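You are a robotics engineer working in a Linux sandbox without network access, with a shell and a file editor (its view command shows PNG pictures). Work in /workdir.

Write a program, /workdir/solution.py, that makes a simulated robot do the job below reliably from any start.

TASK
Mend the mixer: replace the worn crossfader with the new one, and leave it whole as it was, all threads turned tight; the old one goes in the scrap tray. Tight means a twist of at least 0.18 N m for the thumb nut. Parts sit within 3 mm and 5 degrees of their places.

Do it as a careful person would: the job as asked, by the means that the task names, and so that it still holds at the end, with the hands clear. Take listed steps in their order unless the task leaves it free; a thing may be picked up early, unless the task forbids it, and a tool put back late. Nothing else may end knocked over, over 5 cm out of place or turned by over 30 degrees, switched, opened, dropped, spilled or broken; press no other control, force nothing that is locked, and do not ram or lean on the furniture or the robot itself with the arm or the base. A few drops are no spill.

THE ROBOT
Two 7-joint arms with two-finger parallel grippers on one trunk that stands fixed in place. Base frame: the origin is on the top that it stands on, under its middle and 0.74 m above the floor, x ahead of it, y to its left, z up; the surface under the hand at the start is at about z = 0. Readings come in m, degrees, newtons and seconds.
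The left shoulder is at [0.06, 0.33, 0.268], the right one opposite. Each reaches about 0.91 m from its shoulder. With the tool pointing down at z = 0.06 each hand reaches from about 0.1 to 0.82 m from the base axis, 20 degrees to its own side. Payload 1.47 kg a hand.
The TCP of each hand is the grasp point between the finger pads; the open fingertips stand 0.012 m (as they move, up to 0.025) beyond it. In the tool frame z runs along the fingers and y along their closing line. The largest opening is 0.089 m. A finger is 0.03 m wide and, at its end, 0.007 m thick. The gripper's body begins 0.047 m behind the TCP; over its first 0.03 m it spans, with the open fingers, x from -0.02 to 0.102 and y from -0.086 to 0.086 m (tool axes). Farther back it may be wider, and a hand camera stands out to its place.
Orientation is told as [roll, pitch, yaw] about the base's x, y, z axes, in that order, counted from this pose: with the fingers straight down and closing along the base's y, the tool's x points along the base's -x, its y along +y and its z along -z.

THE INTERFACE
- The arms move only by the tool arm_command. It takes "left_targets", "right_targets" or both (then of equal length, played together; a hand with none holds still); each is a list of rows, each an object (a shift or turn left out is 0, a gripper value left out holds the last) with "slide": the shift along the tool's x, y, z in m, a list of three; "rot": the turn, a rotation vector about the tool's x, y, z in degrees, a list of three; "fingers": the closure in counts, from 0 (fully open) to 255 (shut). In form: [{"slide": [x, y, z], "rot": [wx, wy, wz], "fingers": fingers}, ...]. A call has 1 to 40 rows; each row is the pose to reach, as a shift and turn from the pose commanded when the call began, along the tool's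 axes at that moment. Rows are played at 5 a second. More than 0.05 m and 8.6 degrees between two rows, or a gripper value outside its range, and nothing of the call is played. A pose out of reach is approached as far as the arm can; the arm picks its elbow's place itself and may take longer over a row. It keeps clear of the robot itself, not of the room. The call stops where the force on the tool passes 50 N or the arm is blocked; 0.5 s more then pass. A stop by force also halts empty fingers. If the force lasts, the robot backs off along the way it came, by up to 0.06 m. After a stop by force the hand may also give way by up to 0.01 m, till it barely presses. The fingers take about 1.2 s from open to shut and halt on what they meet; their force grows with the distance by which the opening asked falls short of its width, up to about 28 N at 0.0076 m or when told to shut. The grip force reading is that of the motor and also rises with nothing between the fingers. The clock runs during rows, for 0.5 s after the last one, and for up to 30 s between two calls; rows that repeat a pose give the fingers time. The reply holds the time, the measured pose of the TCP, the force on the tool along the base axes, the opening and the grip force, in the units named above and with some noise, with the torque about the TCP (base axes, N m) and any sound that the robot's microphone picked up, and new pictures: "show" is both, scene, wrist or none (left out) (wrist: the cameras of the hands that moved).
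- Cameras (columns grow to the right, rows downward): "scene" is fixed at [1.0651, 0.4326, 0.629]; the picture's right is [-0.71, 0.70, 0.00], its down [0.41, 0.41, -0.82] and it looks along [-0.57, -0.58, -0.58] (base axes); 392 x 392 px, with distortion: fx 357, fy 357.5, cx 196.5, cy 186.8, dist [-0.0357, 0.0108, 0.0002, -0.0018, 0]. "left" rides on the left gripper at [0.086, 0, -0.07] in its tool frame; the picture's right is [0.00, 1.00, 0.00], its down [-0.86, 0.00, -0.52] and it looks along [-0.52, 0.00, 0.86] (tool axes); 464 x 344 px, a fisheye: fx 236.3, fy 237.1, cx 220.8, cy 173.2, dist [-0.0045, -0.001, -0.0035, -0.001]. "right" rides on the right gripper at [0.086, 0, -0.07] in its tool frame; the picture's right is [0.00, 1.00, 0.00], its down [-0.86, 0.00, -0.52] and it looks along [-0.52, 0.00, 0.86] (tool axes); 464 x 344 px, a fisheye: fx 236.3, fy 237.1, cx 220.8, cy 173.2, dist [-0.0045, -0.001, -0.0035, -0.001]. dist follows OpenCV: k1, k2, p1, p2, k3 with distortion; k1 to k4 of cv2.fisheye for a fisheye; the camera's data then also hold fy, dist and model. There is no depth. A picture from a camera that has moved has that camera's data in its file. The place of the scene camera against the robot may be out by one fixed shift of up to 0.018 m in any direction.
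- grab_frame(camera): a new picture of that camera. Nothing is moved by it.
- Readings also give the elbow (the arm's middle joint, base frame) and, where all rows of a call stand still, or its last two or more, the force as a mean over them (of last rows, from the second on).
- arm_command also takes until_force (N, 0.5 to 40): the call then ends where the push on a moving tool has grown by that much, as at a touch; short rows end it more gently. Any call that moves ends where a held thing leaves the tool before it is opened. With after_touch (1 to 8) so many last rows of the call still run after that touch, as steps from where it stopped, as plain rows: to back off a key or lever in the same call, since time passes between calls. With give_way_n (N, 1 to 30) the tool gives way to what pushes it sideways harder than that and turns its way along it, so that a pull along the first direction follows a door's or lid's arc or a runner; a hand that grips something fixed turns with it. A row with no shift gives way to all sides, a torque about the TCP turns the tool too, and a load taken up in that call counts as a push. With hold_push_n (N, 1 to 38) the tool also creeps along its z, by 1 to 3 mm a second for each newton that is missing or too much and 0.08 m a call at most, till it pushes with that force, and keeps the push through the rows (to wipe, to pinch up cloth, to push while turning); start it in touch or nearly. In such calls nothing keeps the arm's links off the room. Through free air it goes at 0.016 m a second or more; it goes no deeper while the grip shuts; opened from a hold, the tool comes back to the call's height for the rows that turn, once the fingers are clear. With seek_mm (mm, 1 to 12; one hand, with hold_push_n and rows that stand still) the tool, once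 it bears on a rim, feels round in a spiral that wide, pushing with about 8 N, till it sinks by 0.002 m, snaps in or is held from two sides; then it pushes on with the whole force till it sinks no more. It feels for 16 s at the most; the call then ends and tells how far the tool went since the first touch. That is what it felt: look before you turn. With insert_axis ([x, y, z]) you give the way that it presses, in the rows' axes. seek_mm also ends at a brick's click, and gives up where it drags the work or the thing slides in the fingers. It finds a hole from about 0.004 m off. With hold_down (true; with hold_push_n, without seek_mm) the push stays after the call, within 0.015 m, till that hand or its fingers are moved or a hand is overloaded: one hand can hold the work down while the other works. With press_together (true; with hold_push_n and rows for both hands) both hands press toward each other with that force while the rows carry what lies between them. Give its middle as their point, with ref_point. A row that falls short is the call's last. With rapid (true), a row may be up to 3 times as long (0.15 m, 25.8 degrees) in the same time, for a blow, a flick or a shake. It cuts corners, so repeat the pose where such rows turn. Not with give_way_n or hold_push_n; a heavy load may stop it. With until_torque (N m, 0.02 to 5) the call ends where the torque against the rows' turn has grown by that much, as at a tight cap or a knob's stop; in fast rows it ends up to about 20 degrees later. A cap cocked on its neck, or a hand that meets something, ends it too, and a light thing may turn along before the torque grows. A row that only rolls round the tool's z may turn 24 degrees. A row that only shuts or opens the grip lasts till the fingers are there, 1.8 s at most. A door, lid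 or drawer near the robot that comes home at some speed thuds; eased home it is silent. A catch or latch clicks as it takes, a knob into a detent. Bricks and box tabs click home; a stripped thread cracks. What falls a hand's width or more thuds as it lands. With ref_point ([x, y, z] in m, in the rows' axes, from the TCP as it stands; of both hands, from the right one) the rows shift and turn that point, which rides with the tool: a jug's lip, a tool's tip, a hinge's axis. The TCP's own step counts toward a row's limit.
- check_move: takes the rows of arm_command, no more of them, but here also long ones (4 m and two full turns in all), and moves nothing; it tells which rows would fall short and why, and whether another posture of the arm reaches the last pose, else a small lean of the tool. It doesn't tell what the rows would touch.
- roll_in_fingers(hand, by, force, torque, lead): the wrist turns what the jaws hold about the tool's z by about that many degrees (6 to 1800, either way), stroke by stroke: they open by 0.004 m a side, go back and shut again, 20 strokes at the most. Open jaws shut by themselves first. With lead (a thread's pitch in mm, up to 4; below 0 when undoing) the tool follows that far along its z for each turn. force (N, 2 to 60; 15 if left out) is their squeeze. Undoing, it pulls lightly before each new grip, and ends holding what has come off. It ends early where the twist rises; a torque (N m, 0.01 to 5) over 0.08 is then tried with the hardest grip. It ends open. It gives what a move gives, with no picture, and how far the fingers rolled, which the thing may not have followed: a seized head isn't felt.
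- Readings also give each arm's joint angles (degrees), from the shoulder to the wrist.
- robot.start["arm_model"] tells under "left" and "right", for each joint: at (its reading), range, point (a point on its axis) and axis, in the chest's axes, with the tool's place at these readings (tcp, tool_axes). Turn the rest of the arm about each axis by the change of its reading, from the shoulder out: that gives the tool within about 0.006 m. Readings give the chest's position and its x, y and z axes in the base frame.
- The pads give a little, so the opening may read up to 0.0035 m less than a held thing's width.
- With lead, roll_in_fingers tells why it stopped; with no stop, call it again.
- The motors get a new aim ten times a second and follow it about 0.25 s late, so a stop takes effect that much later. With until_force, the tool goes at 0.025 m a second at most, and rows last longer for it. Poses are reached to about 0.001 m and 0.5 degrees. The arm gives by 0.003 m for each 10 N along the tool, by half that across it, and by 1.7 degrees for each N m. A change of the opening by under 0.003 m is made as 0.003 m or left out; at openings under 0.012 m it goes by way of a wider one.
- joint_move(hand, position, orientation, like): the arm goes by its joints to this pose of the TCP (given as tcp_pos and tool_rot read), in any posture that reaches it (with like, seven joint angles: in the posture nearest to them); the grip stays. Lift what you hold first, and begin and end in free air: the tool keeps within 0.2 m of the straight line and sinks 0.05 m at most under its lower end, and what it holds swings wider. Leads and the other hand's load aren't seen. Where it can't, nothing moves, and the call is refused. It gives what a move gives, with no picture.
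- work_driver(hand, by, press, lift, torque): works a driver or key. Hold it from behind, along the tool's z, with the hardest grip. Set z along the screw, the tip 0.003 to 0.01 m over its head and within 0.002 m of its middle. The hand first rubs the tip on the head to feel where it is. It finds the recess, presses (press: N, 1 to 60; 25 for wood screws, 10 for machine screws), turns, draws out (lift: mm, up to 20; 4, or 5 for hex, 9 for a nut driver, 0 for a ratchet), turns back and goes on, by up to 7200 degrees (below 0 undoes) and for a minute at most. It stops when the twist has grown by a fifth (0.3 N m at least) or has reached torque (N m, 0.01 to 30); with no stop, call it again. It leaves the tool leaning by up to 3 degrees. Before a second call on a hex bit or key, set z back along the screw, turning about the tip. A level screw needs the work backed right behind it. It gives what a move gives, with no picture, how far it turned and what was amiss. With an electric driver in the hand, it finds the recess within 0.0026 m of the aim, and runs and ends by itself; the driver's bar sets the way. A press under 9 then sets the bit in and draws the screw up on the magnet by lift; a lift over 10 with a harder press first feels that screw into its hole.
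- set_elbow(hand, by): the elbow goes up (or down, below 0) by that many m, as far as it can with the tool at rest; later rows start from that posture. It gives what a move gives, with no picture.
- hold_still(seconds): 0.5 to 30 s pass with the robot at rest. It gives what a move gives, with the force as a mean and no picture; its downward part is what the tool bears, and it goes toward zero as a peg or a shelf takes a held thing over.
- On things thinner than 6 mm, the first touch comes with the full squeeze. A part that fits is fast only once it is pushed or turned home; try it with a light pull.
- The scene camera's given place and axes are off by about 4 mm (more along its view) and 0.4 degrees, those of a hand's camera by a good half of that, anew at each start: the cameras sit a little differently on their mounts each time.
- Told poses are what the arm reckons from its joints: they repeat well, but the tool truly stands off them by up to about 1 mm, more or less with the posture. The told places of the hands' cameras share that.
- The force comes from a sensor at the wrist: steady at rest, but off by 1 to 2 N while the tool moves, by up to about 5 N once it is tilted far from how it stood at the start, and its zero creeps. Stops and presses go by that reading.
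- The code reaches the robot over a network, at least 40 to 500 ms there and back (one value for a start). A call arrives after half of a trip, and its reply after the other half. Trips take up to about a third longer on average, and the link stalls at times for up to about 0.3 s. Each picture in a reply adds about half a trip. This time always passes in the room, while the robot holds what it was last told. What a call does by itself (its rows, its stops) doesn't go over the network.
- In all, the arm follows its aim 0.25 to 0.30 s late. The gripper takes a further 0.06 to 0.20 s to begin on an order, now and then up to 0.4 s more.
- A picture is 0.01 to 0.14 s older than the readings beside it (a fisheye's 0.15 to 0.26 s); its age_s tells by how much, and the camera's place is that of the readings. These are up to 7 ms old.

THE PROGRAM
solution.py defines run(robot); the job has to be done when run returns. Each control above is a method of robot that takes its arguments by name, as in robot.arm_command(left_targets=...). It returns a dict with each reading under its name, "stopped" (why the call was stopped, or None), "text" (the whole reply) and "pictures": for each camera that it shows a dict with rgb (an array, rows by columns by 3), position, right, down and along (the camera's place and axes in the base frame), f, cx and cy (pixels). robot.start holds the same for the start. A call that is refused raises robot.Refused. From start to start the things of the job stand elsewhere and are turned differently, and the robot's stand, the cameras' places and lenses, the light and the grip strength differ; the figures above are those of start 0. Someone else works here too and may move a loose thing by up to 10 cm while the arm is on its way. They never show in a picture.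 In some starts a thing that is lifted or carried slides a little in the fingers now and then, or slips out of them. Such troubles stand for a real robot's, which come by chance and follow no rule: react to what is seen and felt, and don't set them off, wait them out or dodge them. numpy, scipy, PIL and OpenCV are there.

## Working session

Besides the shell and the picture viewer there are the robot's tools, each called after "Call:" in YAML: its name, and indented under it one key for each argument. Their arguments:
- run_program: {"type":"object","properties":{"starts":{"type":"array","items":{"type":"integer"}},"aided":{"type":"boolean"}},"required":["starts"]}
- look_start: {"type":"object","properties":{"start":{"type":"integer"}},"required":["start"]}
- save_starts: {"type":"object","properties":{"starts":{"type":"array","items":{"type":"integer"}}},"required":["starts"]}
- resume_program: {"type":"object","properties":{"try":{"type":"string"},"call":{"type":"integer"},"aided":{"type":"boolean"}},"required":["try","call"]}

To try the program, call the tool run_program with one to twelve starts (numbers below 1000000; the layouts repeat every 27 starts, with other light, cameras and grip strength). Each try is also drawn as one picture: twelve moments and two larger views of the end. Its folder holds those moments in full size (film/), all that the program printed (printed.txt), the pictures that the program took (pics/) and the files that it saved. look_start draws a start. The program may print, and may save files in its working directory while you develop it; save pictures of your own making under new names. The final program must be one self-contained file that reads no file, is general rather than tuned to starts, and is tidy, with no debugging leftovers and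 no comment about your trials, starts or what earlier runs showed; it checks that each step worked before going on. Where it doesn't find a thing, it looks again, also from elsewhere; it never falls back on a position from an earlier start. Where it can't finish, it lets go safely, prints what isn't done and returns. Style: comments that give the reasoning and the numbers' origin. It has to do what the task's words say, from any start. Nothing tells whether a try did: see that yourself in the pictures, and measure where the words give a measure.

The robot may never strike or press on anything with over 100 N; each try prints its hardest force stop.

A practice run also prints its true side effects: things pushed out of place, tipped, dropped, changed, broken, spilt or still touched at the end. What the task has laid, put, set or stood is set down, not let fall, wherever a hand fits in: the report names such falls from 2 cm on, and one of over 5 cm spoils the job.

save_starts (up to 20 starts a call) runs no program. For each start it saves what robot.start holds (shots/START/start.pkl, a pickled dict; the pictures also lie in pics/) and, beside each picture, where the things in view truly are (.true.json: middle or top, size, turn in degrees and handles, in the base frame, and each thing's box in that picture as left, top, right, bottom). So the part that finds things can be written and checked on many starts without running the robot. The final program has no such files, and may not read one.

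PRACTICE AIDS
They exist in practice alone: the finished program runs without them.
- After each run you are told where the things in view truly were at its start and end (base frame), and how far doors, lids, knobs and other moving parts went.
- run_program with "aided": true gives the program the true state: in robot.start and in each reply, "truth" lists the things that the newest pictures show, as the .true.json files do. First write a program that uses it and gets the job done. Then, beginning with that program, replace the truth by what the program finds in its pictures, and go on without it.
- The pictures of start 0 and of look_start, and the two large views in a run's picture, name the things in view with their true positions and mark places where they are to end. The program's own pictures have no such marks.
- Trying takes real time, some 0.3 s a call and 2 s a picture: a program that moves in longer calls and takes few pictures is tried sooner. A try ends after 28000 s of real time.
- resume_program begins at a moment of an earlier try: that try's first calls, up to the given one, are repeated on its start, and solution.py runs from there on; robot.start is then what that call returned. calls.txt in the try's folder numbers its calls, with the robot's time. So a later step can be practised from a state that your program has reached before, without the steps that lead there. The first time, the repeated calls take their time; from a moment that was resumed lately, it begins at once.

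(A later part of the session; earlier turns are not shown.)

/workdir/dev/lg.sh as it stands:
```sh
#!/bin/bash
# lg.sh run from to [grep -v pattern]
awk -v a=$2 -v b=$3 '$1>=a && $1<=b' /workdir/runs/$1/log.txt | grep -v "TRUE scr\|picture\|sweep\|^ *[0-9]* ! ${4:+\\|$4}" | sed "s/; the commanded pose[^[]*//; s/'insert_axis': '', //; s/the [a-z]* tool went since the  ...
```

Call:
run_program:
  starts: [300,301,302,303,304,305,306,307,308,309,310,311]
  aided: true

```text
start 300: the program ran to its end; ended at 1135 s after 550 calls; force stops 0; side effects: none; picture: runs/043_start300/film.png
truly, at the start (base frame, m): scratch mixer middle [0.549, 0.025, 0.045], turned 112.0 degrees; fader plate middle [0.607, 0.049, 0.085], turned 112.0 degrees; new crossfader middle [0.799, -0.005, 0.009], turned -168.0 degrees; thumb nut middle [0.663, -0.01, 0.082], turned 112.0 degrees; thumb nut middle [0.606, 0.13, 0.082], turned 112.0 degrees; channel fader cap middle [0.591, -0.008, 0.086], turned 112.0 degrees; channel fader cap middle [0.556, 0.077, 0.086], turned 112.0 degrees; crossfader cap middle [0.633, 0.059, 0.086], turned 112.0 degrees; scrap top [0.55, -0.21, 0.004], turned 90.0 degrees; leaflet middle [0.262, 0.063, 0.133], turned 89.0 degrees; scrap tray middle [0.55, -0.21, 0.015], turned 90.0 degrees
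truly, at the end (base frame, m): scratch mixer middle [0.549, 0.025, 0.045], turned 113.0 degrees; fader plate middle [0.606, 0.049, 0.085], turned 113.0 degrees; new crossfader middle [0.632, 0.06, 0.063], turned 113.0 degrees; thumb nut middle [0.663, -0.01, 0.082], turned 124.0 degrees; thumb nut middle [0.605, 0.131, 0.082], turned 117.0 degrees; channel fader cap middle [0.591, -0.007, 0.086], turned 113.0 degrees; channel fader cap middle [0.555, 0.078, 0.086], turned 113.0 degrees; crossfader cap middle [0.632, 0.06, 0.086], turned 113.0 degrees; worn crossfader middle [0.536, -0.215, 0.013], turned 92.0 degrees; scrap top [0.55, -0.21, 0.004], turned 90.0 degrees
1129 The crossfader is replaced.

start 301: the program ran to its end; ended at 2042 s after 1120 calls; force stops 0; side effects: none; picture: runs/043_start301/film.png
truly, at the start (base frame, m): scratch mixer middle [0.658, 0.056, 0.045], turned 119.0 degrees; fader plate middle [0.712, 0.085, 0.085], turned 119.0 degrees; new crossfader middle [0.557, -0.147, 0.009], turned 18.0 degrees; thumb nut middle [0.775, 0.033, 0.082], turned 119.0 degrees; thumb nut middle [0.702, 0.166, 0.082], turned 119.0 degrees; channel fader cap middle [0.703, 0.028, 0.086], turned 119.0 degrees; channel fader cap middle [0.658, 0.108, 0.086], turned 119.0 degrees; crossfader cap middle [0.737, 0.099, 0.086], turned 119.0 degrees; scrap top [0.55, -0.31, 0.004], turned 90.0 degrees; leaflet middle [0.288, -0.024, 0.133], turned 83.0 degrees; scrap tray middle [0.55, -0.31, 0.015], turned 90.0 degrees
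truly, at the end (base frame, m): scratch mixer middle [0.658, 0.055, 0.045], turned 119.0 degrees; fader plate middle [0.712, 0.084, 0.085], turned 119.0 degrees; new crossfader middle [0.737, 0.098, 0.063], turned 119.0 degrees; thumb nut middle [0.775, 0.032, 0.083], turned -157.0 degrees; thumb nut middle [0.702, 0.166, 0.082], turned 137.0 degrees; channel fader cap middle [0.702, 0.027, 0.086], turned 118.0 degrees; channel fader cap middle [0.658, 0.108, 0.086], turned 119.0 degrees; crossfader cap middle [0.737, 0.098, 0.086], turned -61.0 degrees; worn crossfader middle [0.544, -0.312, 0.013], turned -88.0 degrees; scrap top [0.55, -0.31, 0.004], turned 90.0 degrees; scrap tray middle [0.55, -0.31, 0.015], turned 90.0 degrees
1658 Trying again: the crossfader cap slipped from the fingers
1719 Trying again: the crossfader cap is not to be found
2036 The crossfader is replaced.

start 302: the program ran to its end; ended at 1142 s after 574 calls; force stops 0; side effects: none; picture: runs/043_start302/film.png
truly, at the start (base frame, m): scratch mixer middle [0.567, 0.179, 0.045], turned 139.0 degrees; fader plate middle [0.608, 0.226, 0.085], turned 139.0 degrees; new crossfader middle [0.73, -0.079, 0.009], turned 12.0 degrees; thumb nut middle [0.685, 0.198, 0.082], turned 139.0 degrees; thumb nut middle [0.57, 0.298, 0.082], turned 139.0 degrees; channel fader cap middle [0.619, 0.168, 0.086], turned 139.0 degrees; channel fader cap middle [0.549, 0.229, 0.086], turned 139.0 degrees; crossfader cap middle [0.626, 0.247, 0.086], turned 139.0 degrees; scrap top [0.55, -0.21, 0.004], turned 90.0 degrees; scrap tray middle [0.55, -0.21, 0.015], turned 90.0 degrees; leaflet middle [0.276, 0.063, 0.133], turned 93.0 degrees; packing block middle [0.7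, -0.19, 0.007], turned 90.0 degrees
truly, at the end (base frame, m): scratch mixer middle [0.566, 0.18, 0.045], turned 139.0 degrees; fader plate middle [0.607, 0.226, 0.085], turned 139.0 degrees; new crossfader middle [0.625, 0.248, 0.063], turned 139.0 degrees; thumb nut middle [0.683, 0.2, 0.082], turned 113.0 degrees; thumb nut middle [0.568, 0.299, 0.082], turned 154.0 degrees; channel fader cap middle [0.618, 0.169, 0.086], turned 139.0 degrees; channel fader cap middle [0.548, 0.229, 0.086], turned 139.0 degrees; crossfader cap middle [0.625, 0.248, 0.086], turned 139.0 degrees; worn crossfader middle [0.537, -0.208, 0.013], turned 88.0 degrees; scrap top [0.55, -0.21, 0.004], turned 90.0 degrees
1138 The crossfader is replaced.

start 303: the program ran to its end; ended at 1112 s after 548 calls; force stops 0; side effects: none; picture: runs/043_start303/film.png
truly, at the start (base frame, m): scratch mixer middle [0.605, 0.097, 0.045], turned 75.0 degrees; fader plate middle [0.665, 0.081, 0.085], turned 75.0 degrees; new crossfader middle [0.783, -0.184, 0.009], turned 103.0 degrees; thumb nut middle [0.674, 0.0, 0.082], turned 75.0 degrees; thumb nut middle [0.713, 0.147, 0.082], turned 75.0 degrees; channel fader cap middle [0.618, 0.046, 0.086], turned 75.0 degrees; channel fader cap middle [0.642, 0.135, 0.086], turned 75.0 degrees; crossfader cap middle [0.692, 0.074, 0.086], turned 75.0 degrees; scrap top [0.587, -0.15, 0.004], turned 87.0 degrees; leaflet middle [0.306, -0.067, 0.133], turned 85.0 degrees; scrap tray middle [0.587, -0.15, 0.015], turned 87.0 degrees
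truly, at the end (base frame, m): scratch mixer middle [0.605, 0.098, 0.045], turned 75.0 degrees; fader plate middle [0.665, 0.082, 0.085], turned 75.0 degrees; new crossfader middle [0.692, 0.075, 0.063], turned 75.0 degrees; thumb nut middle [0.675, 0.001, 0.082], turned 49.0 degrees; thumb nut middle [0.713, 0.148, 0.082], turned 59.0 degrees; channel fader cap middle [0.619, 0.046, 0.086], turned 75.0 degrees; channel fader cap middle [0.642, 0.135, 0.086], turned 75.0 degrees; crossfader cap middle [0.692, 0.075, 0.086], turned 75.0 degrees; worn crossfader middle [0.574, -0.152, 0.013], turned 88.0 degrees; scrap top [0.587, -0.15, 0.004], turned 87.0 degrees
1106 The crossfader is replaced.

start 304: the program ran to its end; ended at 1566 s after 823 calls; force stops 0; side effects: none; picture: runs/043_start304/film.png
truly, at the start (base frame, m): scratch mixer middle [0.63, 0.02, 0.045], turned 131.0 degrees; fader plate middle [0.677, 0.06, 0.085], turned 131.0 degrees; new crossfader middle [0.62, -0.251, 0.009], turned 1.0 degrees; thumb nut middle [0.749, 0.022, 0.082], turned 131.0 degrees; thumb nut middle [0.65, 0.137, 0.082], turned 131.0 degrees; channel fader cap middle [0.679, 0.002, 0.086], turned 131.0 degrees; channel fader cap middle [0.619, 0.072, 0.086], turned 131.0 degrees; crossfader cap middle [0.698, 0.078, 0.086], turned 131.0 degrees; scrap top [0.55, -0.41, 0.004], turned 90.0 degrees; leaflet middle [0.293, -0.045, 0.133], turned 83.0 degrees
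truly, at the end (base frame, m): scratch mixer middle [0.629, 0.02, 0.045], turned 131.0 degrees; fader plate middle [0.675, 0.061, 0.085], turned 131.0 degrees; new crossfader middle [0.697, 0.079, 0.063], turned 131.0 degrees; thumb nut middle [0.749, 0.023, 0.082], turned -123.0 degrees; thumb nut middle [0.649, 0.138, 0.082], turned 65.0 degrees; channel fader cap middle [0.679, 0.003, 0.086], turned 131.0 degrees; channel fader cap middle [0.619, 0.072, 0.086], turned 131.0 degrees; crossfader cap middle [0.697, 0.079, 0.086], turned 131.0 degrees; worn crossfader middle [0.545, -0.411, 0.013], turned -88.0 degrees; scrap top [0.55, -0.41, 0.004], turned 90.0 degrees; scrap tray middle [0.55, -0.41, 0.015], turned 90.0 degrees; packing block middle [0.7, -0.39, 0.007], turned 90.0 degrees
521 Trying again: the thumb nut slipped from the fingers
1557 The crossfader is replaced.

start 305: the program ran to its end; ended at 955 s after 463 calls; force stops 0; side effects: none; picture: runs/043_start305/film.png
truly, at the start (base frame, m): scratch mixer middle [0.595, 0.133, 0.045], turned 126.0 degrees; fader plate middle [0.646, 0.169, 0.085], turned 126.0 degrees; new crossfader middle [0.802, -0.258, 0.009], turned -64.0 degrees; thumb nut middle [0.714, 0.124, 0.082], turned 126.0 degrees; thumb nut middle [0.626, 0.248, 0.082], turned 126.0 degrees; channel fader cap middle [0.643, 0.11, 0.086], turned 126.0 degrees; channel fader cap middle [0.59, 0.185, 0.086], turned 126.0 degrees; crossfader cap middle [0.668, 0.185, 0.086], turned 126.0 degrees; scrap top [0.55, -0.21, 0.004], turned 90.0 degrees; leaflet middle [0.294, -0.008, 0.133], turned 89.0 degrees; scrap tray middle [0.55, -0.21, 0.015], turned 90.0 degrees
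truly, at the end (base frame, m): scratch mixer middle [0.594, 0.133, 0.045], turned 126.0 degrees; fader plate middle [0.645, 0.168, 0.085], turned 126.0 degrees; new crossfader middle [0.668, 0.185, 0.063], turned 126.0 degrees; thumb nut middle [0.714, 0.125, 0.082], turned 138.0 degrees; thumb nut middle [0.625, 0.248, 0.082], turned 120.0 degrees; channel fader cap middle [0.642, 0.111, 0.086], turned 126.0 degrees; channel fader cap middle [0.589, 0.185, 0.086], turned 126.0 degrees; crossfader cap middle [0.667, 0.186, 0.086], turned 126.0 degrees; worn crossfader middle [0.535, -0.214, 0.013], turned 92.0 degrees; scrap top [0.55, -0.21, 0.004], turned 90.0 degrees
949 The crossfader is replaced.

start 306: the program ran to its end; ended at 1450 s after 704 calls; force stops 0; side effects: none; picture: runs/043_start306/film.png
truly, at the start (base frame, m): scratch mixer middle [0.648, 0.122, 0.045], turned 87.0 degrees; fader plate middle [0.71, 0.119, 0.085], turned 87.0 degrees; new crossfader middle [0.712, -0.044, 0.009], turned 147.0 degrees; thumb nut middle [0.736, 0.042, 0.082], turned 87.0 degrees; thumb nut middle [0.744, 0.193, 0.082], turned 87.0 degrees; channel fader cap middle [0.672, 0.075, 0.086], turned 87.0 degrees; channel fader cap middle [0.676, 0.167, 0.086], turned 87.0 degrees; crossfader cap middle [0.738, 0.118, 0.086], turned 87.0 degrees; scrap top [0.586, -0.167, 0.004], turned 84.0 degrees; leaflet middle [0.273, 0.018, 0.133], turned 90.0 degrees; scrap tray middle [0.586, -0.167, 0.015], turned 84.0 degrees
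truly, at the end (base frame, m): 
476 Trying again: the thumb nut slipped from the fingers
1263 Trying again: the channel fader cap slipped from the fingers
1298 Trying again: the channel fader cap slipped from the fingers
1372 Trying again: no hand can get at the channel fader cap
1392 Trying again: no hand can get at the channel fader cap
1411 Trying again: no hand can get at the channel fader cap
1428 Trying again: no hand can get at the channel fader cap
1443 Stopped: no hand can get at the channel fader cap. Not done: put a channel fader cap back; put a channel fader cap back; put a crossfader cap back

start 307: the program ran to its end; ended at 1426 s after 654 calls; force stops 0; side effects: none; picture: runs/043_start307/film.png
truly, at the start (base frame, m): scratch mixer middle [0.63, -0.087, 0.045], turned 75.0 degrees; fader plate middle [0.69, -0.104, 0.085], turned 75.0 degrees; new crossfader middle [0.78, -0.324, 0.009], turned -116.0 degrees; thumb nut middle [0.698, -0.185, 0.082], turned 75.0 degrees; thumb nut middle [0.739, -0.039, 0.082], turned 75.0 degrees; channel fader cap middle [0.643, -0.138, 0.086], turned 75.0 degrees; channel fader cap middle [0.667, -0.05, 0.086], turned 75.0 degrees; crossfader cap middle [0.717, -0.111, 0.086], turned 75.0 degrees; scrap top [0.55, -0.31, 0.004], turned 90.0 degrees; leaflet middle [0.3, -0.024, 0.133], turned 93.0 degrees; scrap tray middle [0.55, -0.31, 0.015], turned 90.0 degrees
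truly, at the end (base frame, m): scratch mixer middle [0.63, -0.088, 0.045], turned 74.0 degrees; fader plate middle [0.689, -0.105, 0.085], turned 74.0 degrees; new crossfader middle [0.717, -0.112, 0.063], turned 74.0 degrees; thumb nut middle [0.698, -0.186, 0.082], turned 80.0 degrees; thumb nut middle [0.739, -0.04, 0.082], turned -173.0 degrees; channel fader cap middle [0.642, -0.139, 0.086], turned 74.0 degrees; channel fader cap middle [0.667, -0.051, 0.086], turned 74.0 degrees; crossfader cap middle [0.717, -0.112, 0.086], turned 74.0 degrees; worn crossfader middle [0.551, -0.308, 0.028], turned 88.0 degrees; scrap top [0.55, -0.31, 0.004], turned 90.0 degrees; scrap tray middle [0.55, -0.31, 0.015], turned 90.0 degrees
1346 Trying again: the fingers did not close on the channel fader cap
1421 The crossfader is replaced.

start 308: the program ran to its end; ended at 1166 s after 575 calls; force stops 0; side effects: none; picture: runs/043_start308/film.png
truly, at the start (base frame, m): scratch mixer middle [0.609, 0.136, 0.045], turned 57.0 degrees; fader plate middle [0.661, 0.103, 0.085], turned 57.0 degrees; new crossfader middle [0.724, -0.145, 0.013], turned -114.0 degrees; thumb nut middle [0.646, 0.023, 0.082], turned 57.0 degrees; thumb nut middle [0.728, 0.151, 0.082], turned 57.0 degrees; channel fader cap middle [0.606, 0.083, 0.086], turned 57.0 degrees; channel fader cap middle [0.656, 0.161, 0.086], turned 57.0 degrees; crossfader cap middle [0.685, 0.088, 0.086], turned 57.0 degrees; scrap top [0.55, -0.21, 0.004], turned 90.0 degrees; leaflet middle [0.295, -0.074, 0.133], turned 84.0 degrees; scrap tray middle [0.55, -0.21, 0.015], turned 90.0 degrees; packing block middle [0.695, -0.105, 0.007], turned 77.0 degrees
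truly, at the end (base frame, m): scratch mixer middle [0.609, 0.136, 0.045], turned 57.0 degrees; fader plate middle [0.661, 0.104, 0.085], turned 57.0 degrees; new crossfader middle [0.685, 0.088, 0.063], turned 57.0 degrees; thumb nut middle [0.646, 0.023, 0.082], turned -11.0 degrees; thumb nut middle [0.728, 0.151, 0.082], turned -154.0 degrees; channel fader cap middle [0.606, 0.084, 0.086], turned 57.0 degrees; channel fader cap middle [0.656, 0.161, 0.086], turned 57.0 degrees; crossfader cap middle [0.685, 0.088, 0.086], turned 57.0 degrees; worn crossfader middle [0.536, -0.212, 0.013], turned -88.0 degrees; scrap top [0.55, -0.21, 0.004], turned 90.0 degrees
695 Trying again: the thumb nut slipped from the fingers
1161 The crossfader is replaced.

start 309: the program ran to its end; ended at 1139 s after 513 calls; force stops 0; side effects: none; picture: runs/043_start309/film.png
truly, at the start (base frame, m): scratch mixer middle [0.586, 0.098, 0.045], turned 67.0 degrees; fader plate middle [0.643, 0.074, 0.085], turned 67.0 degrees; new crossfader middle [0.78, -0.136, 0.009], turned 30.0 degrees; thumb nut middle [0.642, -0.008, 0.082], turned 67.0 degrees; thumb nut middle [0.7, 0.133, 0.082], turned 67.0 degrees; channel fader cap middle [0.592, 0.045, 0.086], turned 67.0 degrees; channel fader cap middle [0.627, 0.13, 0.086], turned 67.0 degrees; crossfader cap middle [0.669, 0.063, 0.086], turned 67.0 degrees; scrap top [0.55, -0.21, 0.004], turned 90.0 degrees; leaflet middle [0.304, -0.035, 0.133], turned 89.0 degrees; scrap tray middle [0.55, -0.21, 0.015], turned 90.0 degrees; packing block middle [0.7, -0.19, 0.007], turned 90.0 degrees
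truly, at the end (base frame, m): scratch mixer middle [0.584, 0.097, 0.045], turned 67.0 degrees; fader plate middle [0.64, 0.073, 0.085], turned 67.0 degrees; new crossfader middle [0.667, 0.061, 0.063], turned 67.0 degrees; thumb nut middle [0.639, -0.009, 0.082], turned 67.0 degrees; thumb nut middle [0.699, 0.131, 0.082], turned -131.0 degrees; channel fader cap middle [0.59, 0.045, 0.086], turned 67.0 degrees; channel fader cap middle [0.626, 0.129, 0.086], turned 67.0 degrees; crossfader cap middle [0.667, 0.062, 0.086], turned 67.0 degrees; worn crossfader middle [0.534, -0.212, 0.013], turned 92.0 degrees; scrap top [0.55, -0.21, 0.004], turned 90.0 degrees
1133 The crossfader is replaced.

start 310: the program ran to its end; ended at 1075 s after 539 calls; force stops 0; side effects: none; picture: runs/043_start310/film.png
truly, at the start (base frame, m): scratch mixer middle [0.567, 0.186, 0.045], turned 59.0 degrees; fader plate middle [0.621, 0.154, 0.085], turned 59.0 degrees; new crossfader middle [0.776, -0.205, 0.009], turned 122.0 degrees; thumb nut middle [0.608, 0.073, 0.082], turned 59.0 degrees; thumb nut middle [0.685, 0.204, 0.082], turned 59.0 degrees; channel fader cap middle [0.566, 0.133, 0.086], turned 59.0 degrees; channel fader cap middle [0.613, 0.212, 0.086], turned 59.0 degrees; crossfader cap middle [0.645, 0.14, 0.086], turned 59.0 degrees; scrap top [0.566, -0.117, 0.004], turned 102.0 degrees; leaflet middle [0.28, -0.024, 0.133], turned 90.0 degrees; scrap tray middle [0.566, -0.117, 0.015], turned 102.0 degrees
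truly, at the end (base frame, m): scratch mixer middle [0.567, 0.186, 0.045], turned 59.0 degrees; fader plate middle [0.62, 0.153, 0.085], turned 59.0 degrees; new crossfader middle [0.645, 0.14, 0.063], turned 59.0 degrees; thumb nut middle [0.607, 0.073, 0.082], turned -171.0 degrees; thumb nut middle [0.685, 0.204, 0.082], turned 43.0 degrees; channel fader cap middle [0.566, 0.133, 0.086], turned 59.0 degrees; channel fader cap middle [0.613, 0.212, 0.086], turned 59.0 degrees; crossfader cap middle [0.645, 0.14, 0.086], turned 59.0 degrees; worn crossfader middle [0.569, -0.12, 0.028], turned -80.0 degrees; scrap top [0.566, -0.117, 0.004], turned 102.0 degrees
603 Trying again: the new crossfader slipped from the fingers
1070 The crossfader is replaced.

start 311: the program ran to its end; ended at 1155 s after 494 calls; force stops 0; side effects: none; picture: runs/043_start311/film.png
truly, at the start (base frame, m): scratch mixer middle [0.553, 0.207, 0.045], turned 144.0 degrees; fader plate middle [0.59, 0.257, 0.085], turned 144.0 degrees; new crossfader middle [0.607, -0.276, 0.009], turned 113.0 degrees; thumb nut middle [0.669, 0.236, 0.082], turned 144.0 degrees; thumb nut middle [0.547, 0.326, 0.082], turned 144.0 degrees; channel fader cap middle [0.606, 0.201, 0.086], turned 144.0 degrees; channel fader cap middle [0.532, 0.255, 0.086], turned 144.0 degrees; crossfader cap middle [0.607, 0.279, 0.086], turned 144.0 degrees; scrap top [0.551, -0.115, 0.004], turned -46.0 degrees; leaflet middle [0.272, -0.02, 0.133], turned 88.0 degrees; scrap tray middle [0.551, -0.115, 0.015], turned -46.0 degrees
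truly, at the end (base frame, m): scratch mixer middle [0.552, 0.208, 0.045], turned 144.0 degrees; fader plate middle [0.588, 0.258, 0.085], turned 144.0 degrees; new crossfader middle [0.604, 0.281, 0.063], turned 144.0 degrees; thumb nut middle [0.667, 0.238, 0.082], turned 119.0 degrees; thumb nut middle [0.544, 0.327, 0.082], turned 108.0 degrees; channel fader cap middle [0.604, 0.202, 0.086], turned 144.0 degrees; channel fader cap middle [0.529, 0.256, 0.086], turned 144.0 degrees; crossfader cap middle [0.604, 0.281, 0.086], turned 145.0 degrees; worn crossfader middle [0.554, -0.121, 0.028], turned 136.0 degrees; scrap top [0.551, -0.115, 0.004], turned -46.0 degrees
1003 Trying again: the channel fader cap slipped from the fingers
1149 The crossfader is replaced.
```

```bash
cd /workdir; dev/lg.sh 043_start306 1250 1373 | grep -v "set_elbow" | cut -c1-135 | awk '!/TRUE/ || !s[$0]++' | grep -v "0 starts 0.00\|#[0-9]* l [0-9]*r .*w3[0-9]\." | head -70
```

```text
1250 view 37 left
1250 recognise channel fader cap 1 starts 1.33 (612.3 469.6 8.5) yaw 86.7
1250 TRUE channel fader cap (659 531 9) 87.0 0
1250 TRUE channel fader cap (611 470 9) 87.0 0
1250 > grasp left grip(w22 (0.0 0.0 19.8) z(0.00 0.00 -1.00)) channel fader cap
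1256 #597 l 1r (613.2 469.8 28.6) (-0 -0 177) F(0.9 -0.4 0.8) Tz 0.01 w22.1 j7 -20 
1256 grasped grip(w22 (-0.0 -0.8 20.1) z(0.00 0.00 -1.00))
1258 #598 l 3r (613.7 470.2 54.3) (-0 -0 177) F(0.9 -0.4 0.3) Tz 0.01 w22.1 j7 -20 
1258 > offer left (46.0 -26.0 86.5) yaw 0.0
1260 #599 l 9r (639.6 343.8 130.2) (-0 -0 177) F(0.5 -0.5 0.6) Tz 0.02 w0.0 j7 -6 row 9: the held thing left the tool[('heard', 'thud')
1260 > recover
1263 PRINT Trying again: the channel fader cap slipped from the fingers
1263 > push_on channel fader cap
1263 > fetch channel fader cap function
1263 > find channel fader cap left (638.7 343.9 28.3) yaw -3.4 up (0.00 0.00 -1.00)
1265 view 38 left
1265 TRUE channel fader cap (659 531 9) 87.0 0
1265 TRUE channel fader cap (783 328 11) -169.0 90
1268 view 39 left
1272 view 40 left
1272 TRUE channel fader cap (659 531 9) 87.0 0
1272 TRUE channel fader cap (783 328 11) -169.0 90
1272 recognise channel fader cap 24 starts 0.87 (782.7 327.8 11.0) yaw -166.3 up (1.00 -0.00 -0.00)
1272 recognise channel fader cap 24 starts 0.79 (782.9 327.9 11.0) yaw -165.5 up (1.00 -0.00 -0.00)
1272 recognise channel fader cap 24 starts 0.00 None
1279 view 41 left
1279 TRUE channel fader cap (659 531 9) 87.0 0
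1279 TRUE channel fader cap (783 328 11) -169.0 90
1279 recognise channel fader cap 24 starts 1.14 (783.2 326.7 11.0) yaw -167.7 up (1.00 0.00 -0.00)
1279 recognise channel fader cap 24 starts 1.12 (783.0 326.7 11.0) yaw -167.7 up (1.00 -0.00 -0.00)
1279 > grasp left grip(w14 (19.0 0.0 3.6) z(-0.99 -0.00 -0.14)) channel fader cap
1284 #611 l 1r (735.8 366.2 67.9) (0 0 77) F(0.8 -0.5 1.0) Tz 0.01 w28.1 j7 -100 
1286 #612 l 8r (758.4 342.4 67.8) (-3 3 143) F(0.9 -0.4 0.8) Tz 0.02 w28.1 j7 -36 
1288 #613 l 8r (775.0 324.8 63.4) (0 8 -168) F(1.0 -0.4 1.4) Tz 0.02 w28.1 j7 12 
1290 #614 l 7r (780.0 325.9 30.1) (0 8 -168) F(0.3 -0.6 1.0) Tz 0.02 w28.1 j7 12 {'until_force': 6} 
1292 #615 l 1r (779.6 326.2 30.2) (0 8 -168) F(1.0 -0.3 1.3) Tz 0.03 w14.5 j7 12 
1292 grasped grip(w14 (19.2 0.0 3.6) z(-0.99 -0.00 -0.14))
1293 #616 l 3r (779.7 326.4 55.1) (0 8 -168) F(0.6 -0.5 0.7) Tz 0.02 w14.5 j7 12 
1293 > park left function
1293 parking left channel fader cap grip(w14 (19.2 0.0 3.6) z(-0.99 -0.00 -0.14)) (730.0 460.0 11.0) yaw 132.3 up (1.00 0.00 -0.00) cpu
1293 > set_down left (730.0 460.0 11.0) yaw 132.3 up (1.00 0.00 -0.00)
1296 #617 l 10r (726.9 462.8 55.2) (0 8 132) F(0.3 -0.8 0.8) Tz 0.01 w0.0 j7 -61 EL410 row 10: the held thing left the tool
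1296 > recover
1297 #618 l 1r (727.4 462.8 55.3) (0 8 132) F(0.9 -0.6 0.7) Tz 0.00 w28.1 j7 -61 EL409 
1298 #619 l 3r (724.3 465.5 84.9) (0 8 132) F(0.9 -0.6 0.8) Tz -0.01 w28.1 j7 -61 EL409 
1298 PRINT Trying again: the channel fader cap slipped from the fingers
1298 > push_on channel fader cap
1298 > fetch channel fader cap function
1298 > find channel fader cap left (720.2 470.1 32.2) yaw 132.3 up (-0.53 0.00 -0.85)
1300 #620 l 4r (718.0 469.8 101.6) (-0 0 140) F(0.9 -0.6 0.7) Tz 0.01 w28.1 j7 -50 EL391 
1302 view 42 left
1302 TRUE channel fader cap (659 531 9) 87.0 0
1302 TRUE channel fader cap (731 411 7) -139.0 90
1302 recognise channel fader cap 24 starts 0.84 (730.2 411.1 7.0) yaw 40.6 up (0.00 1.00 0.00)
1306 view 43 left
1306 TRUE channel fader cap (659 531 9) 87.0 0
1306 TRUE channel fader cap (731 411 7) -139.0 90
1306 recognise channel fader cap 24 starts 0.92 (731.5 410.8 7.0) yaw 41.1 up (-0.00 1.00 0.00)
1306 recognise channel fader cap 24 starts 0.64 (731.5 414.0 7.0) yaw 41.6 up (0.00 1.00 0.00)
1306 > grasp left grip(w17 (0.0 -21.2 -0.0) z(0.00 1.00 0.00)) channel fader cap
1321 #631 l 1r (732.0 411.2 27.6) (0 -0 -139) F(0.9 -0.5 0.8) Tz 0.01 w16.8 j7 30 
1321 grasped grip(w17 (-0.6 -20.6 -0.0) z(0.00 1.00 0.00))
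1322 #632 l 3r (731.2 411.0 53.0) (0 -0 -139) F(0.9 -0.6 0.9) Tz 0.01 w16.8 j7 30 
1322 > park left function
1322 parking left channel fader cap grip(w17 (-0.6 -20.6 -0.0) z(0.00 1.00 0.00)) (730.0 460.0 7.0) yaw 161.0 up (0.00 -1.00 -0.00) cpu
1322 > set_down left (730.0 460.0 7.0) yaw 161.0 up (0.00 -1.00 -0.00)
1325 #633 l 9r (730.6 459.7 53.0) (0 0 161) F(0.8 -0.5 0.7) Tz 0.01 w16.8 j7 -29 
1326 #634 l 1r (730.5 459.7 52.8) (0 0 161) F(0.8 -0.4 0.8) Tz 0.01 w16.8 j7 -29 
1328 #635 l 13r (730.9 459.8 27.5) (0 0 161) F(0.9 -0.2 1.4) Tz 0.01 w16.8 j7 -29 {'until_force': 3.5} row 10: TOUCH
1331 > find channel fader cap left (725.9 447.0 32.3) yaw -109.0 up (-0.53 0.00 -0.85)
```

```bash
cd /workdir && dev/lg.sh 043_start306 1200 1445 | cut -c1-260 | head -150
```

```text
1202 #576 l 13r (741.7 190.2 105.1) (-0 0 36) F(0.3 -3.5 1.7) Tz 0.03 w24.8 j7 -125 {'until_torque': 0.1} 
1206 #577 l 15r (742.4 192.1 104.2) (-0 -0 -54) F(-1.9 -1.0 1.1) Tz 0.01 w24.8 j7 130 
1210 #578 l 13r (741.8 190.3 103.5) (-0 0 36) F(-1.0 -3.0 0.1) Tz 0.04 w24.8 j7 -125 {'until_torque': 0.1} 
1216 #579 l 15r (741.9 192.6 104.1) (-0 -0 -54) F(-2.0 -1.2 0.8) Tz 0.02 w24.8 j7 130 
1219 #580 l 13r (741.2 189.8 103.5) (-0 0 36) F(0.4 -3.4 0.4) Tz 0.03 w24.8 j7 -125 {'until_torque': 0.1} 
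1224 #581 l 15r (741.9 192.6 103.1) (-0 -0 -54) F(-0.3 -0.7 0.4) Tz 0.03 w24.8 j7 130 
1232 #582 l 34r (741.4 189.9 102.5) (-0 0 36) F(0.7 -1.2 1.3) Tz 0.00 w24.8 j7 -125 {'until_torque': 0.1} row 34: the torque grew by the amount asked
1237 #583 l 15r (742.8 191.7 102.4) (-0 -0 -54) F(0.1 -0.6 0.7) Tz 0.04 w24.8 j7 131 
1238 #584 l 34r (742.8 191.8 102.4) (-0 0 -57) F(0.0 -0.2 0.4) Tz -0.13 w24.8 j7 128 {'until_torque': 0.1} row 3: the torque grew by the amount asked
1239 #585 l 2r (742.8 191.8 102.4) (-0 0 -60) F(0.4 -0.7 0.3) Tz 0.21 w24.8 j7 125 
1240 #586 l 2r (742.8 191.9 102.4) (-0 0 -64) F(0.7 -0.2 0.2) Tz 0.27 w24.8 j7 121 
1241 #587 l 2r (742.9 191.9 102.4) (-0 0 -68) F(1.6 -0.3 0.2) Tz 0.28 w24.8 j7 117 
1242 #588 l 2r (742.9 192.0 102.4) (-0 0 -72) F(-0.3 -0.6 0.7) Tz 0.34 w24.8 j7 114 
1244 #589 l 1r (742.9 192.0 102.4) (-0 0 -72) F(0.4 -0.6 0.6) Tz 0.00 w39.1 j7 113 
1245 #590 l 3r (742.5 191.9 132.6) (0 0 -72) F(0.8 -0.7 0.4) Tz 0.00 w39.1 j7 114 
1245 > push_on channel fader cap
1245 > fetch channel fader cap function
1245 > find channel fader cap left (611.0 469.3 28.3) yaw -3.0 up (0.00 0.00 -1.00)
1248 #591 l 10r (627.9 389.3 131.5) (0 0 -151) F(0.2 -0.6 0.3) Tz 0.00 w39.1 j7 20 
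1250 #592 l 8r (587.5 471.4 77.0) (-0 0 177) F(0.7 -0.3 0.8) Tz 0.01 w39.1 j7 -20 
1250 view 37 left
1250 recognise channel fader cap 1 starts 1.33 (612.3 469.6 8.5) yaw 86.7
1250 TRUE channel fader cap (659 531 9) 87.0 0
1250 TRUE channel fader cap (611 470 9) 87.0 0
1250 > grasp left grip(w22 (0.0 0.0 19.8) z(0.00 0.00 -1.00)) channel fader cap
1252 #594 l 1r (587.3 471.7 76.2) (-0 -0 177) F(0.6 -0.7 0.6) Tz 0.01 w36.1 j7 -20 
1253 #595 l 3r (613.7 470.8 62.9) (-0 -0 177) F(0.6 -0.5 0.6) Tz 0.01 w36.1 j7 -20 
1255 #596 l 7r (613.2 469.8 28.5) (-0 -0 177) F(0.6 -0.2 0.4) Tz 0.01 w36.1 j7 -20 {'until_force': 6} 
1256 #597 l 1r (613.2 469.8 28.6) (-0 -0 177) F(0.9 -0.4 0.8) Tz 0.01 w22.1 j7 -20 
1256 grasped grip(w22 (-0.0 -0.8 20.1) z(0.00 0.00 -1.00))
1258 #598 l 3r (613.7 470.2 54.3) (-0 -0 177) F(0.9 -0.4 0.3) Tz 0.01 w22.1 j7 -20 
1258 > offer left (46.0 -26.0 86.5) yaw 0.0
1260 #599 l 9r (639.6 343.8 130.2) (-0 -0 177) F(0.5 -0.5 0.6) Tz 0.02 w0.0 j7 -6 row 9: the held thing left the tool[('heard', 'thud')]
1260 > recover
1262 #600 l 1r (639.6 343.9 130.2) (-0 -0 177) F(0.4 -0.4 0.8) Tz 0.02 w36.1 j7 -6 
1263 #601 l 3r (639.0 344.3 160.6) (-0 -0 177) F(0.5 -0.4 0.6) Tz 0.01 w36.1 j7 -6 
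1263 PRINT Trying again: the channel fader cap slipped from the fingers
1263 > push_on channel fader cap
1263 > fetch channel fader cap function
1263 > find channel fader cap left (638.7 343.9 28.3) yaw -3.4 up (0.00 0.00 -1.00)
1265 #602 l 5r (613.8 345.3 74.8) (-0 -0 177) F(0.4 -0.4 0.4) Tz 0.00 w36.1 j7 -6 
1265 view 38 left
1265 recognise channel fader cap 0 starts 0.00 None
1265 TRUE channel fader cap (659 531 9) 87.0 0
1265 TRUE channel fader cap (783 328 11) -169.0 90
1265 recognise channel fader cap 0 starts 0.00 None
1265 TRUE channel fader cap (659 531 9) 87.0 0
1265 TRUE channel fader cap (783 328 11) -169.0 90
1268 #604 l 7r (687.0 341.2 240.2) (-0 -0 177) F(0.5 -0.7 0.7) Tz 0.01 w36.1 j7 -5 
1268 view 39 left
1272 #606 l 8r (761.7 384.5 66.8) (-0 -0 177) F(0.4 -0.7 0.7) Tz 0.00 w36.1 j7 -8 
1272 view 40 left
1272 recognise channel fader cap 0 starts 0.00 None
1272 TRUE channel fader cap (659 531 9) 87.0 0
1272 TRUE channel fader cap (783 328 11) -169.0 90
1272 recognise channel fader cap 0 starts 0.00 None
1272 TRUE channel fader cap (659 531 9) 87.0 0
1272 TRUE channel fader cap (783 328 11) -169.0 90
1272 recognise channel fader cap 24 starts 0.87 (782.7 327.8 11.0) yaw -166.3 up (1.00 -0.00 -0.00)
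1272 TRUE channel fader cap (659 531 9) 87.0 0
1272 TRUE channel fader cap (783 328 11) -169.0 90
1272 recognise channel fader cap 24 starts 0.79 (782.9 327.9 11.0) yaw -165.5 up (1.00 -0.00 -0.00)
1272 TRUE channel fader cap (659 531 9) 87.0 0
1272 TRUE channel fader cap (783 328 11) -169.0 90
1272 recognise channel fader cap 24 starts 0.00 None
1272 TRUE channel fader cap (659 531 9) 87.0 0
1272 TRUE channel fader cap (783 328 11) -169.0 90
1277 #608 l 9r (748.1 374.7 67.2) (0 -0 123) F(0.8 -0.7 0.6) Tz 0.01 w36.1 j7 -58 
1279 #609 l 6r (735.7 366.4 68.0) (0 0 76) F(0.8 -0.7 0.9) Tz 0.01 w36.1 j7 -100 
1279 view 41 left
1279 recognise channel fader cap 0 starts 0.00 None
1279 TRUE channel fader cap (659 531 9) 87.0 0
1279 TRUE channel fader cap (783 328 11) -169.0 90
1279 recognise channel fader cap 24 starts 1.14 (783.2 326.7 11.0) yaw -167.7 up (1.00 0.00 -0.00)
1279 TRUE channel fader cap (659 531 9) 87.0 0
1279 TRUE channel fader cap (783 328 11) -169.0 90
1279 recognise channel fader cap 24 starts 1.12 (783.0 326.7 11.0) yaw -167.7 up (1.00 -0.00 -0.00)
1279 TRUE channel fader cap (659 531 9) 87.0 0
1279 TRUE channel fader cap (783 328 11) -169.0 90
1279 > grasp left grip(w14 (19.0 0.0 3.6) z(-0.99 -0.00 -0.14)) channel fader cap
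1284 #611 l 1r (735.8 366.2 67.9) (0 0 77) F(0.8 -0.5 1.0) Tz 0.01 w28.1 j7 -100 
1286 #612 l 8r (758.4 342.4 67.8) (-3 3 143) F(0.9 -0.4 0.8) Tz 0.02 w28.1 j7 -36 
1288 #613 l 8r (775.0 324.8 63.4) (0 8 -168) F(1.0 -0.4 1.4) Tz 0.02 w28.1 j7 12 
1290 #614 l 7r (780.0 325.9 30.1) (0 8 -168) F(0.3 -0.6 1.0) Tz 0.02 w28.1 j7 12 {'until_force': 6} 
1292 #615 l 1r (779.6 326.2 30.2) (0 8 -168) F(1.0 -0.3 1.3) Tz 0.03 w14.5 j7 12 
1292 grasped grip(w14 (19.2 0.0 3.6) z(-0.99 -0.00 -0.14))
1293 #616 l 3r (779.7 326.4 55.1) (0 8 -168) F(0.6 -0.5 0.7) Tz 0.02 w14.5 j7 12 
1293 > park left function
1293 parking left channel fader cap grip(w14 (19.2 0.0 3.6) z(-0.99 -0.00 -0.14)) (730.0 460.0 11.0) yaw 132.3 up (1.00 0.00 -0.00) cpu 0.2
1293 > set_down left (730.0 460.0 11.0) yaw 132.3 up (1.00 0.00 -0.00)
1296 #617 l 10r (726.9 462.8 55.2) (0 8 132) F(0.3 -0.8 0.8) Tz 0.01 w0.0 j7 -61 EL410 row 10: the held thing left the tool
1296 > recover
1297 #618 l 1r (727.4 462.8 55.3) (0 8 132) F(0.9 -0.6 0.7) Tz 0.00 w28.1 j7 -61 EL409 
1298 #619 l 3r (724.3 465.5 84.9) (0 8 132) F(0.9 -0.6 0.8) Tz -0.01 w28.1 j7 -61 EL409 
1298 PRINT Trying again: the channel fader cap slipped from the fingers
1298 > push_on channel fader cap
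1298 > fetch channel fader cap function
1298 > find channel fader cap left (720.2 470.1 32.2) yaw 132.3 up (-0.53 0.00 -0.85)
1300 #620 l 4r (718.0 469.8 101.6) (-0 0 140) F(0.9 -0.6 0.7) Tz 0.01 w28.1 j7 -50 EL391 
1302 #621 l 1r (718.0 469.6 101.5) (-0 0 140) F(0.9 -0.5 0.8) Tz 0.01 w36.1 j7 -50 EL391 
1302 view 42 left
1302 recognise channel fader cap 0 starts 0.00 None
1302 TRUE channel fader cap (659 531 9) 87.0 0
1302 TRUE channel fader cap (731 411 7) -139.0 90
1302 recognise channel fader cap 0 starts 0.00 None
1302 TRUE channel fader cap (659 531 9) 87.0 0
1302 TRUE channel fader cap (731 411 7) -139.0 90
1302 recognise channel fader cap 24 starts 0.84 (730.2 411.1 7.0) yaw 40.6 up (0.00 1.00 0.00)
1302 TRUE channel fader cap (659 531 9) 87.0 0
1302 TRUE channel fader cap (731 411 7) -139.0 90
1305 #623 l 8r (733.4 433.3 100.3) (0 -0 76) F(0.8 -0.4 0.8) Tz 0.00 w36.1 j7 -106 EL397 
1306 #624 l 4r (737.6 424.2 96.9) (0 -0 60) F(0.6 -0.2 0.9) Tz 0.01 w36.1 j7 -120 EL398 
1306 view 43 left
1306 recognise channel fader cap 0 starts 0.00 None
1306 TRUE channel fader cap (659 531 9) 87.0 0
1306 TRUE channel fader cap (731 411 7) -139.0 90
1306 recognise channel fader cap 24 starts 0.92 (731.5 410.8 7.0) yaw 41.1 up (-0.00 1.00 0.00)
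1306 TRUE channel fader cap (659 531 9) 87.0 0
1306 TRUE channel fader cap (731 411 7) -139.0 90
1306 recognise channel fader cap 24 starts 0.64 (731.5 414.0 7.0) yaw 41.6 up (0.00 1.00 0.00)
1306 TRUE channel fader cap (659 531 9) 87.0 0
1306 TRUE channel fader cap (731 411 7) -139.0 90
1306 > grasp left grip(w17 (0.0 -21.2 -0.0) z(0.00 1.00 0.00)) channel fader cap
1311 #626 l 1r (737.6 424.0 96.7) (0 -0 60) F(0.6 -0.3 1.1) Tz 0.01 w30.8 j7 -120 EL398 
1313 #627 l 7r (735.5 419.0 97.1) (0 0 117) F(0.7 -0.3 1.0) Tz 0.00 w30.8 j7 -67 
1315 #628 l 8r (732.6 414.5 96.9) (0 0 -179) F(0.7 -0.4 0.7) Tz 0.01 w30.8 j7 -7 
1318 #629 l 7r (731.3 411.1 62.3) (0 -0 -139) F(0.9 -0.4 1.1) Tz 0.01 w30.8 j7 30 
1320 #630 l 7r (731.2 410.5 27.7) (0 -0 -139) F(0.8 -0.6 0.9) Tz 0.01 w30.8 j7 30 {'until_force': 6} 
1321 #631 l 1r (732.0 411.2 27.6) (0 -0 -139) F(0.9 -0.5 0.8) Tz 0.01 w16.8 j7 30 
1321 grasped grip(w17 (-0.6 -20.6 -0.0) z(0.00 1.00 0.00))
1322 #632 l 3r (731.2 411.0 53.0) (0 -0 -139) F(0.9 -0.6 0.9) Tz 0.01 w16.8 j7 30 
1322 > park left function
1322 parking left channel fader cap grip(w17 (-0.6 -20.6 -0.0) z(0.00 1.00 0.00)) (730.0 460.0 7.0) yaw 161.0 up (0.00 -1.00 -0.00) cpu 0.2
1322 > set_down left (730.0 460.0 7.0) yaw 161.0 up (0.00 -1.00 -0.00)
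1325 #633 l 9r (730.6 459.7 53.0) (0 0 161) F(0.8 -0.5 0.7) Tz 0.01 w16.8 j7 -29 
1326 #634 l 1r (730.5 459.7 52.8) (0 0 161) F(0.8 -0.4 0.8) Tz 0.01 w16.8 j7 -29 
1328 #635 l 13r (730.9 459.8 27.5) (0 0 161) F(0.9 -0.2 1.4) Tz 0.01 w16.8 j7 -29 {'until_force': 3.5} row 10: TOUCH
1330 #636 l 1r (730.8 459.8 27.5) (0 0 161) F(0.8 -0.3 1.0) Tz 0.01 w31.3 j7 -29 
1331 #637 l 3r (730.7 460.0 57.9) (0 0 161) F(0.9 -0.5 0.7) Tz 0.00 w31.3 j7 -29 
1331 > find channel fader cap left (725.9 447.0 32.3) yaw -109.0 up (-0.53 0.00 -0.85)
1333 #638 l 5r (718.7 469.7 97.8) (-0 0 140) F(1.3 -0.2 1.2) Tz 0.02 w31.3 j7 -50 EL393 
1333 view 44 left
1333 recognise channel fader cap 1 starts 0.95 (730.3 459.2 7.0) yaw 160.1 up (-0.00 -1.00 -0.00)
1333 TRUE channel fader cap (659 531 9) 87.0 0
1333 TRUE channel fader cap (730 460 7) 161.0 90
1333 > grasp left grip(w22 (0.0 -25.3 13.7) z(-0.00 0.85 -0.53)) channel fader cap
1335 #640 l 8r (718.8 437.9 97.4) (-6 -25 86) F(0.8 -0.4 1.0) Tz 0.07 w31.3 j7 -77 
1338 #641 l 4r (719.8 430.4 62.5) (0 -32 70) F(0.8 -0.2 1.4) Tz 0.07 w31.3 j7 -80 
1339 #642 l 1r (719.0 429.6 61.3) (0 -32 70) F(0.9 -0.3 1.2) Tz 0.08 w36.1 j7 -80 
1342 #643 l 7r (725.4 446.7 32.5) (0 -32 70) F(0.9 -0.5 1.3) Tz 0.09 w36.1 j7 -80 {'until_force': 6} 
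```

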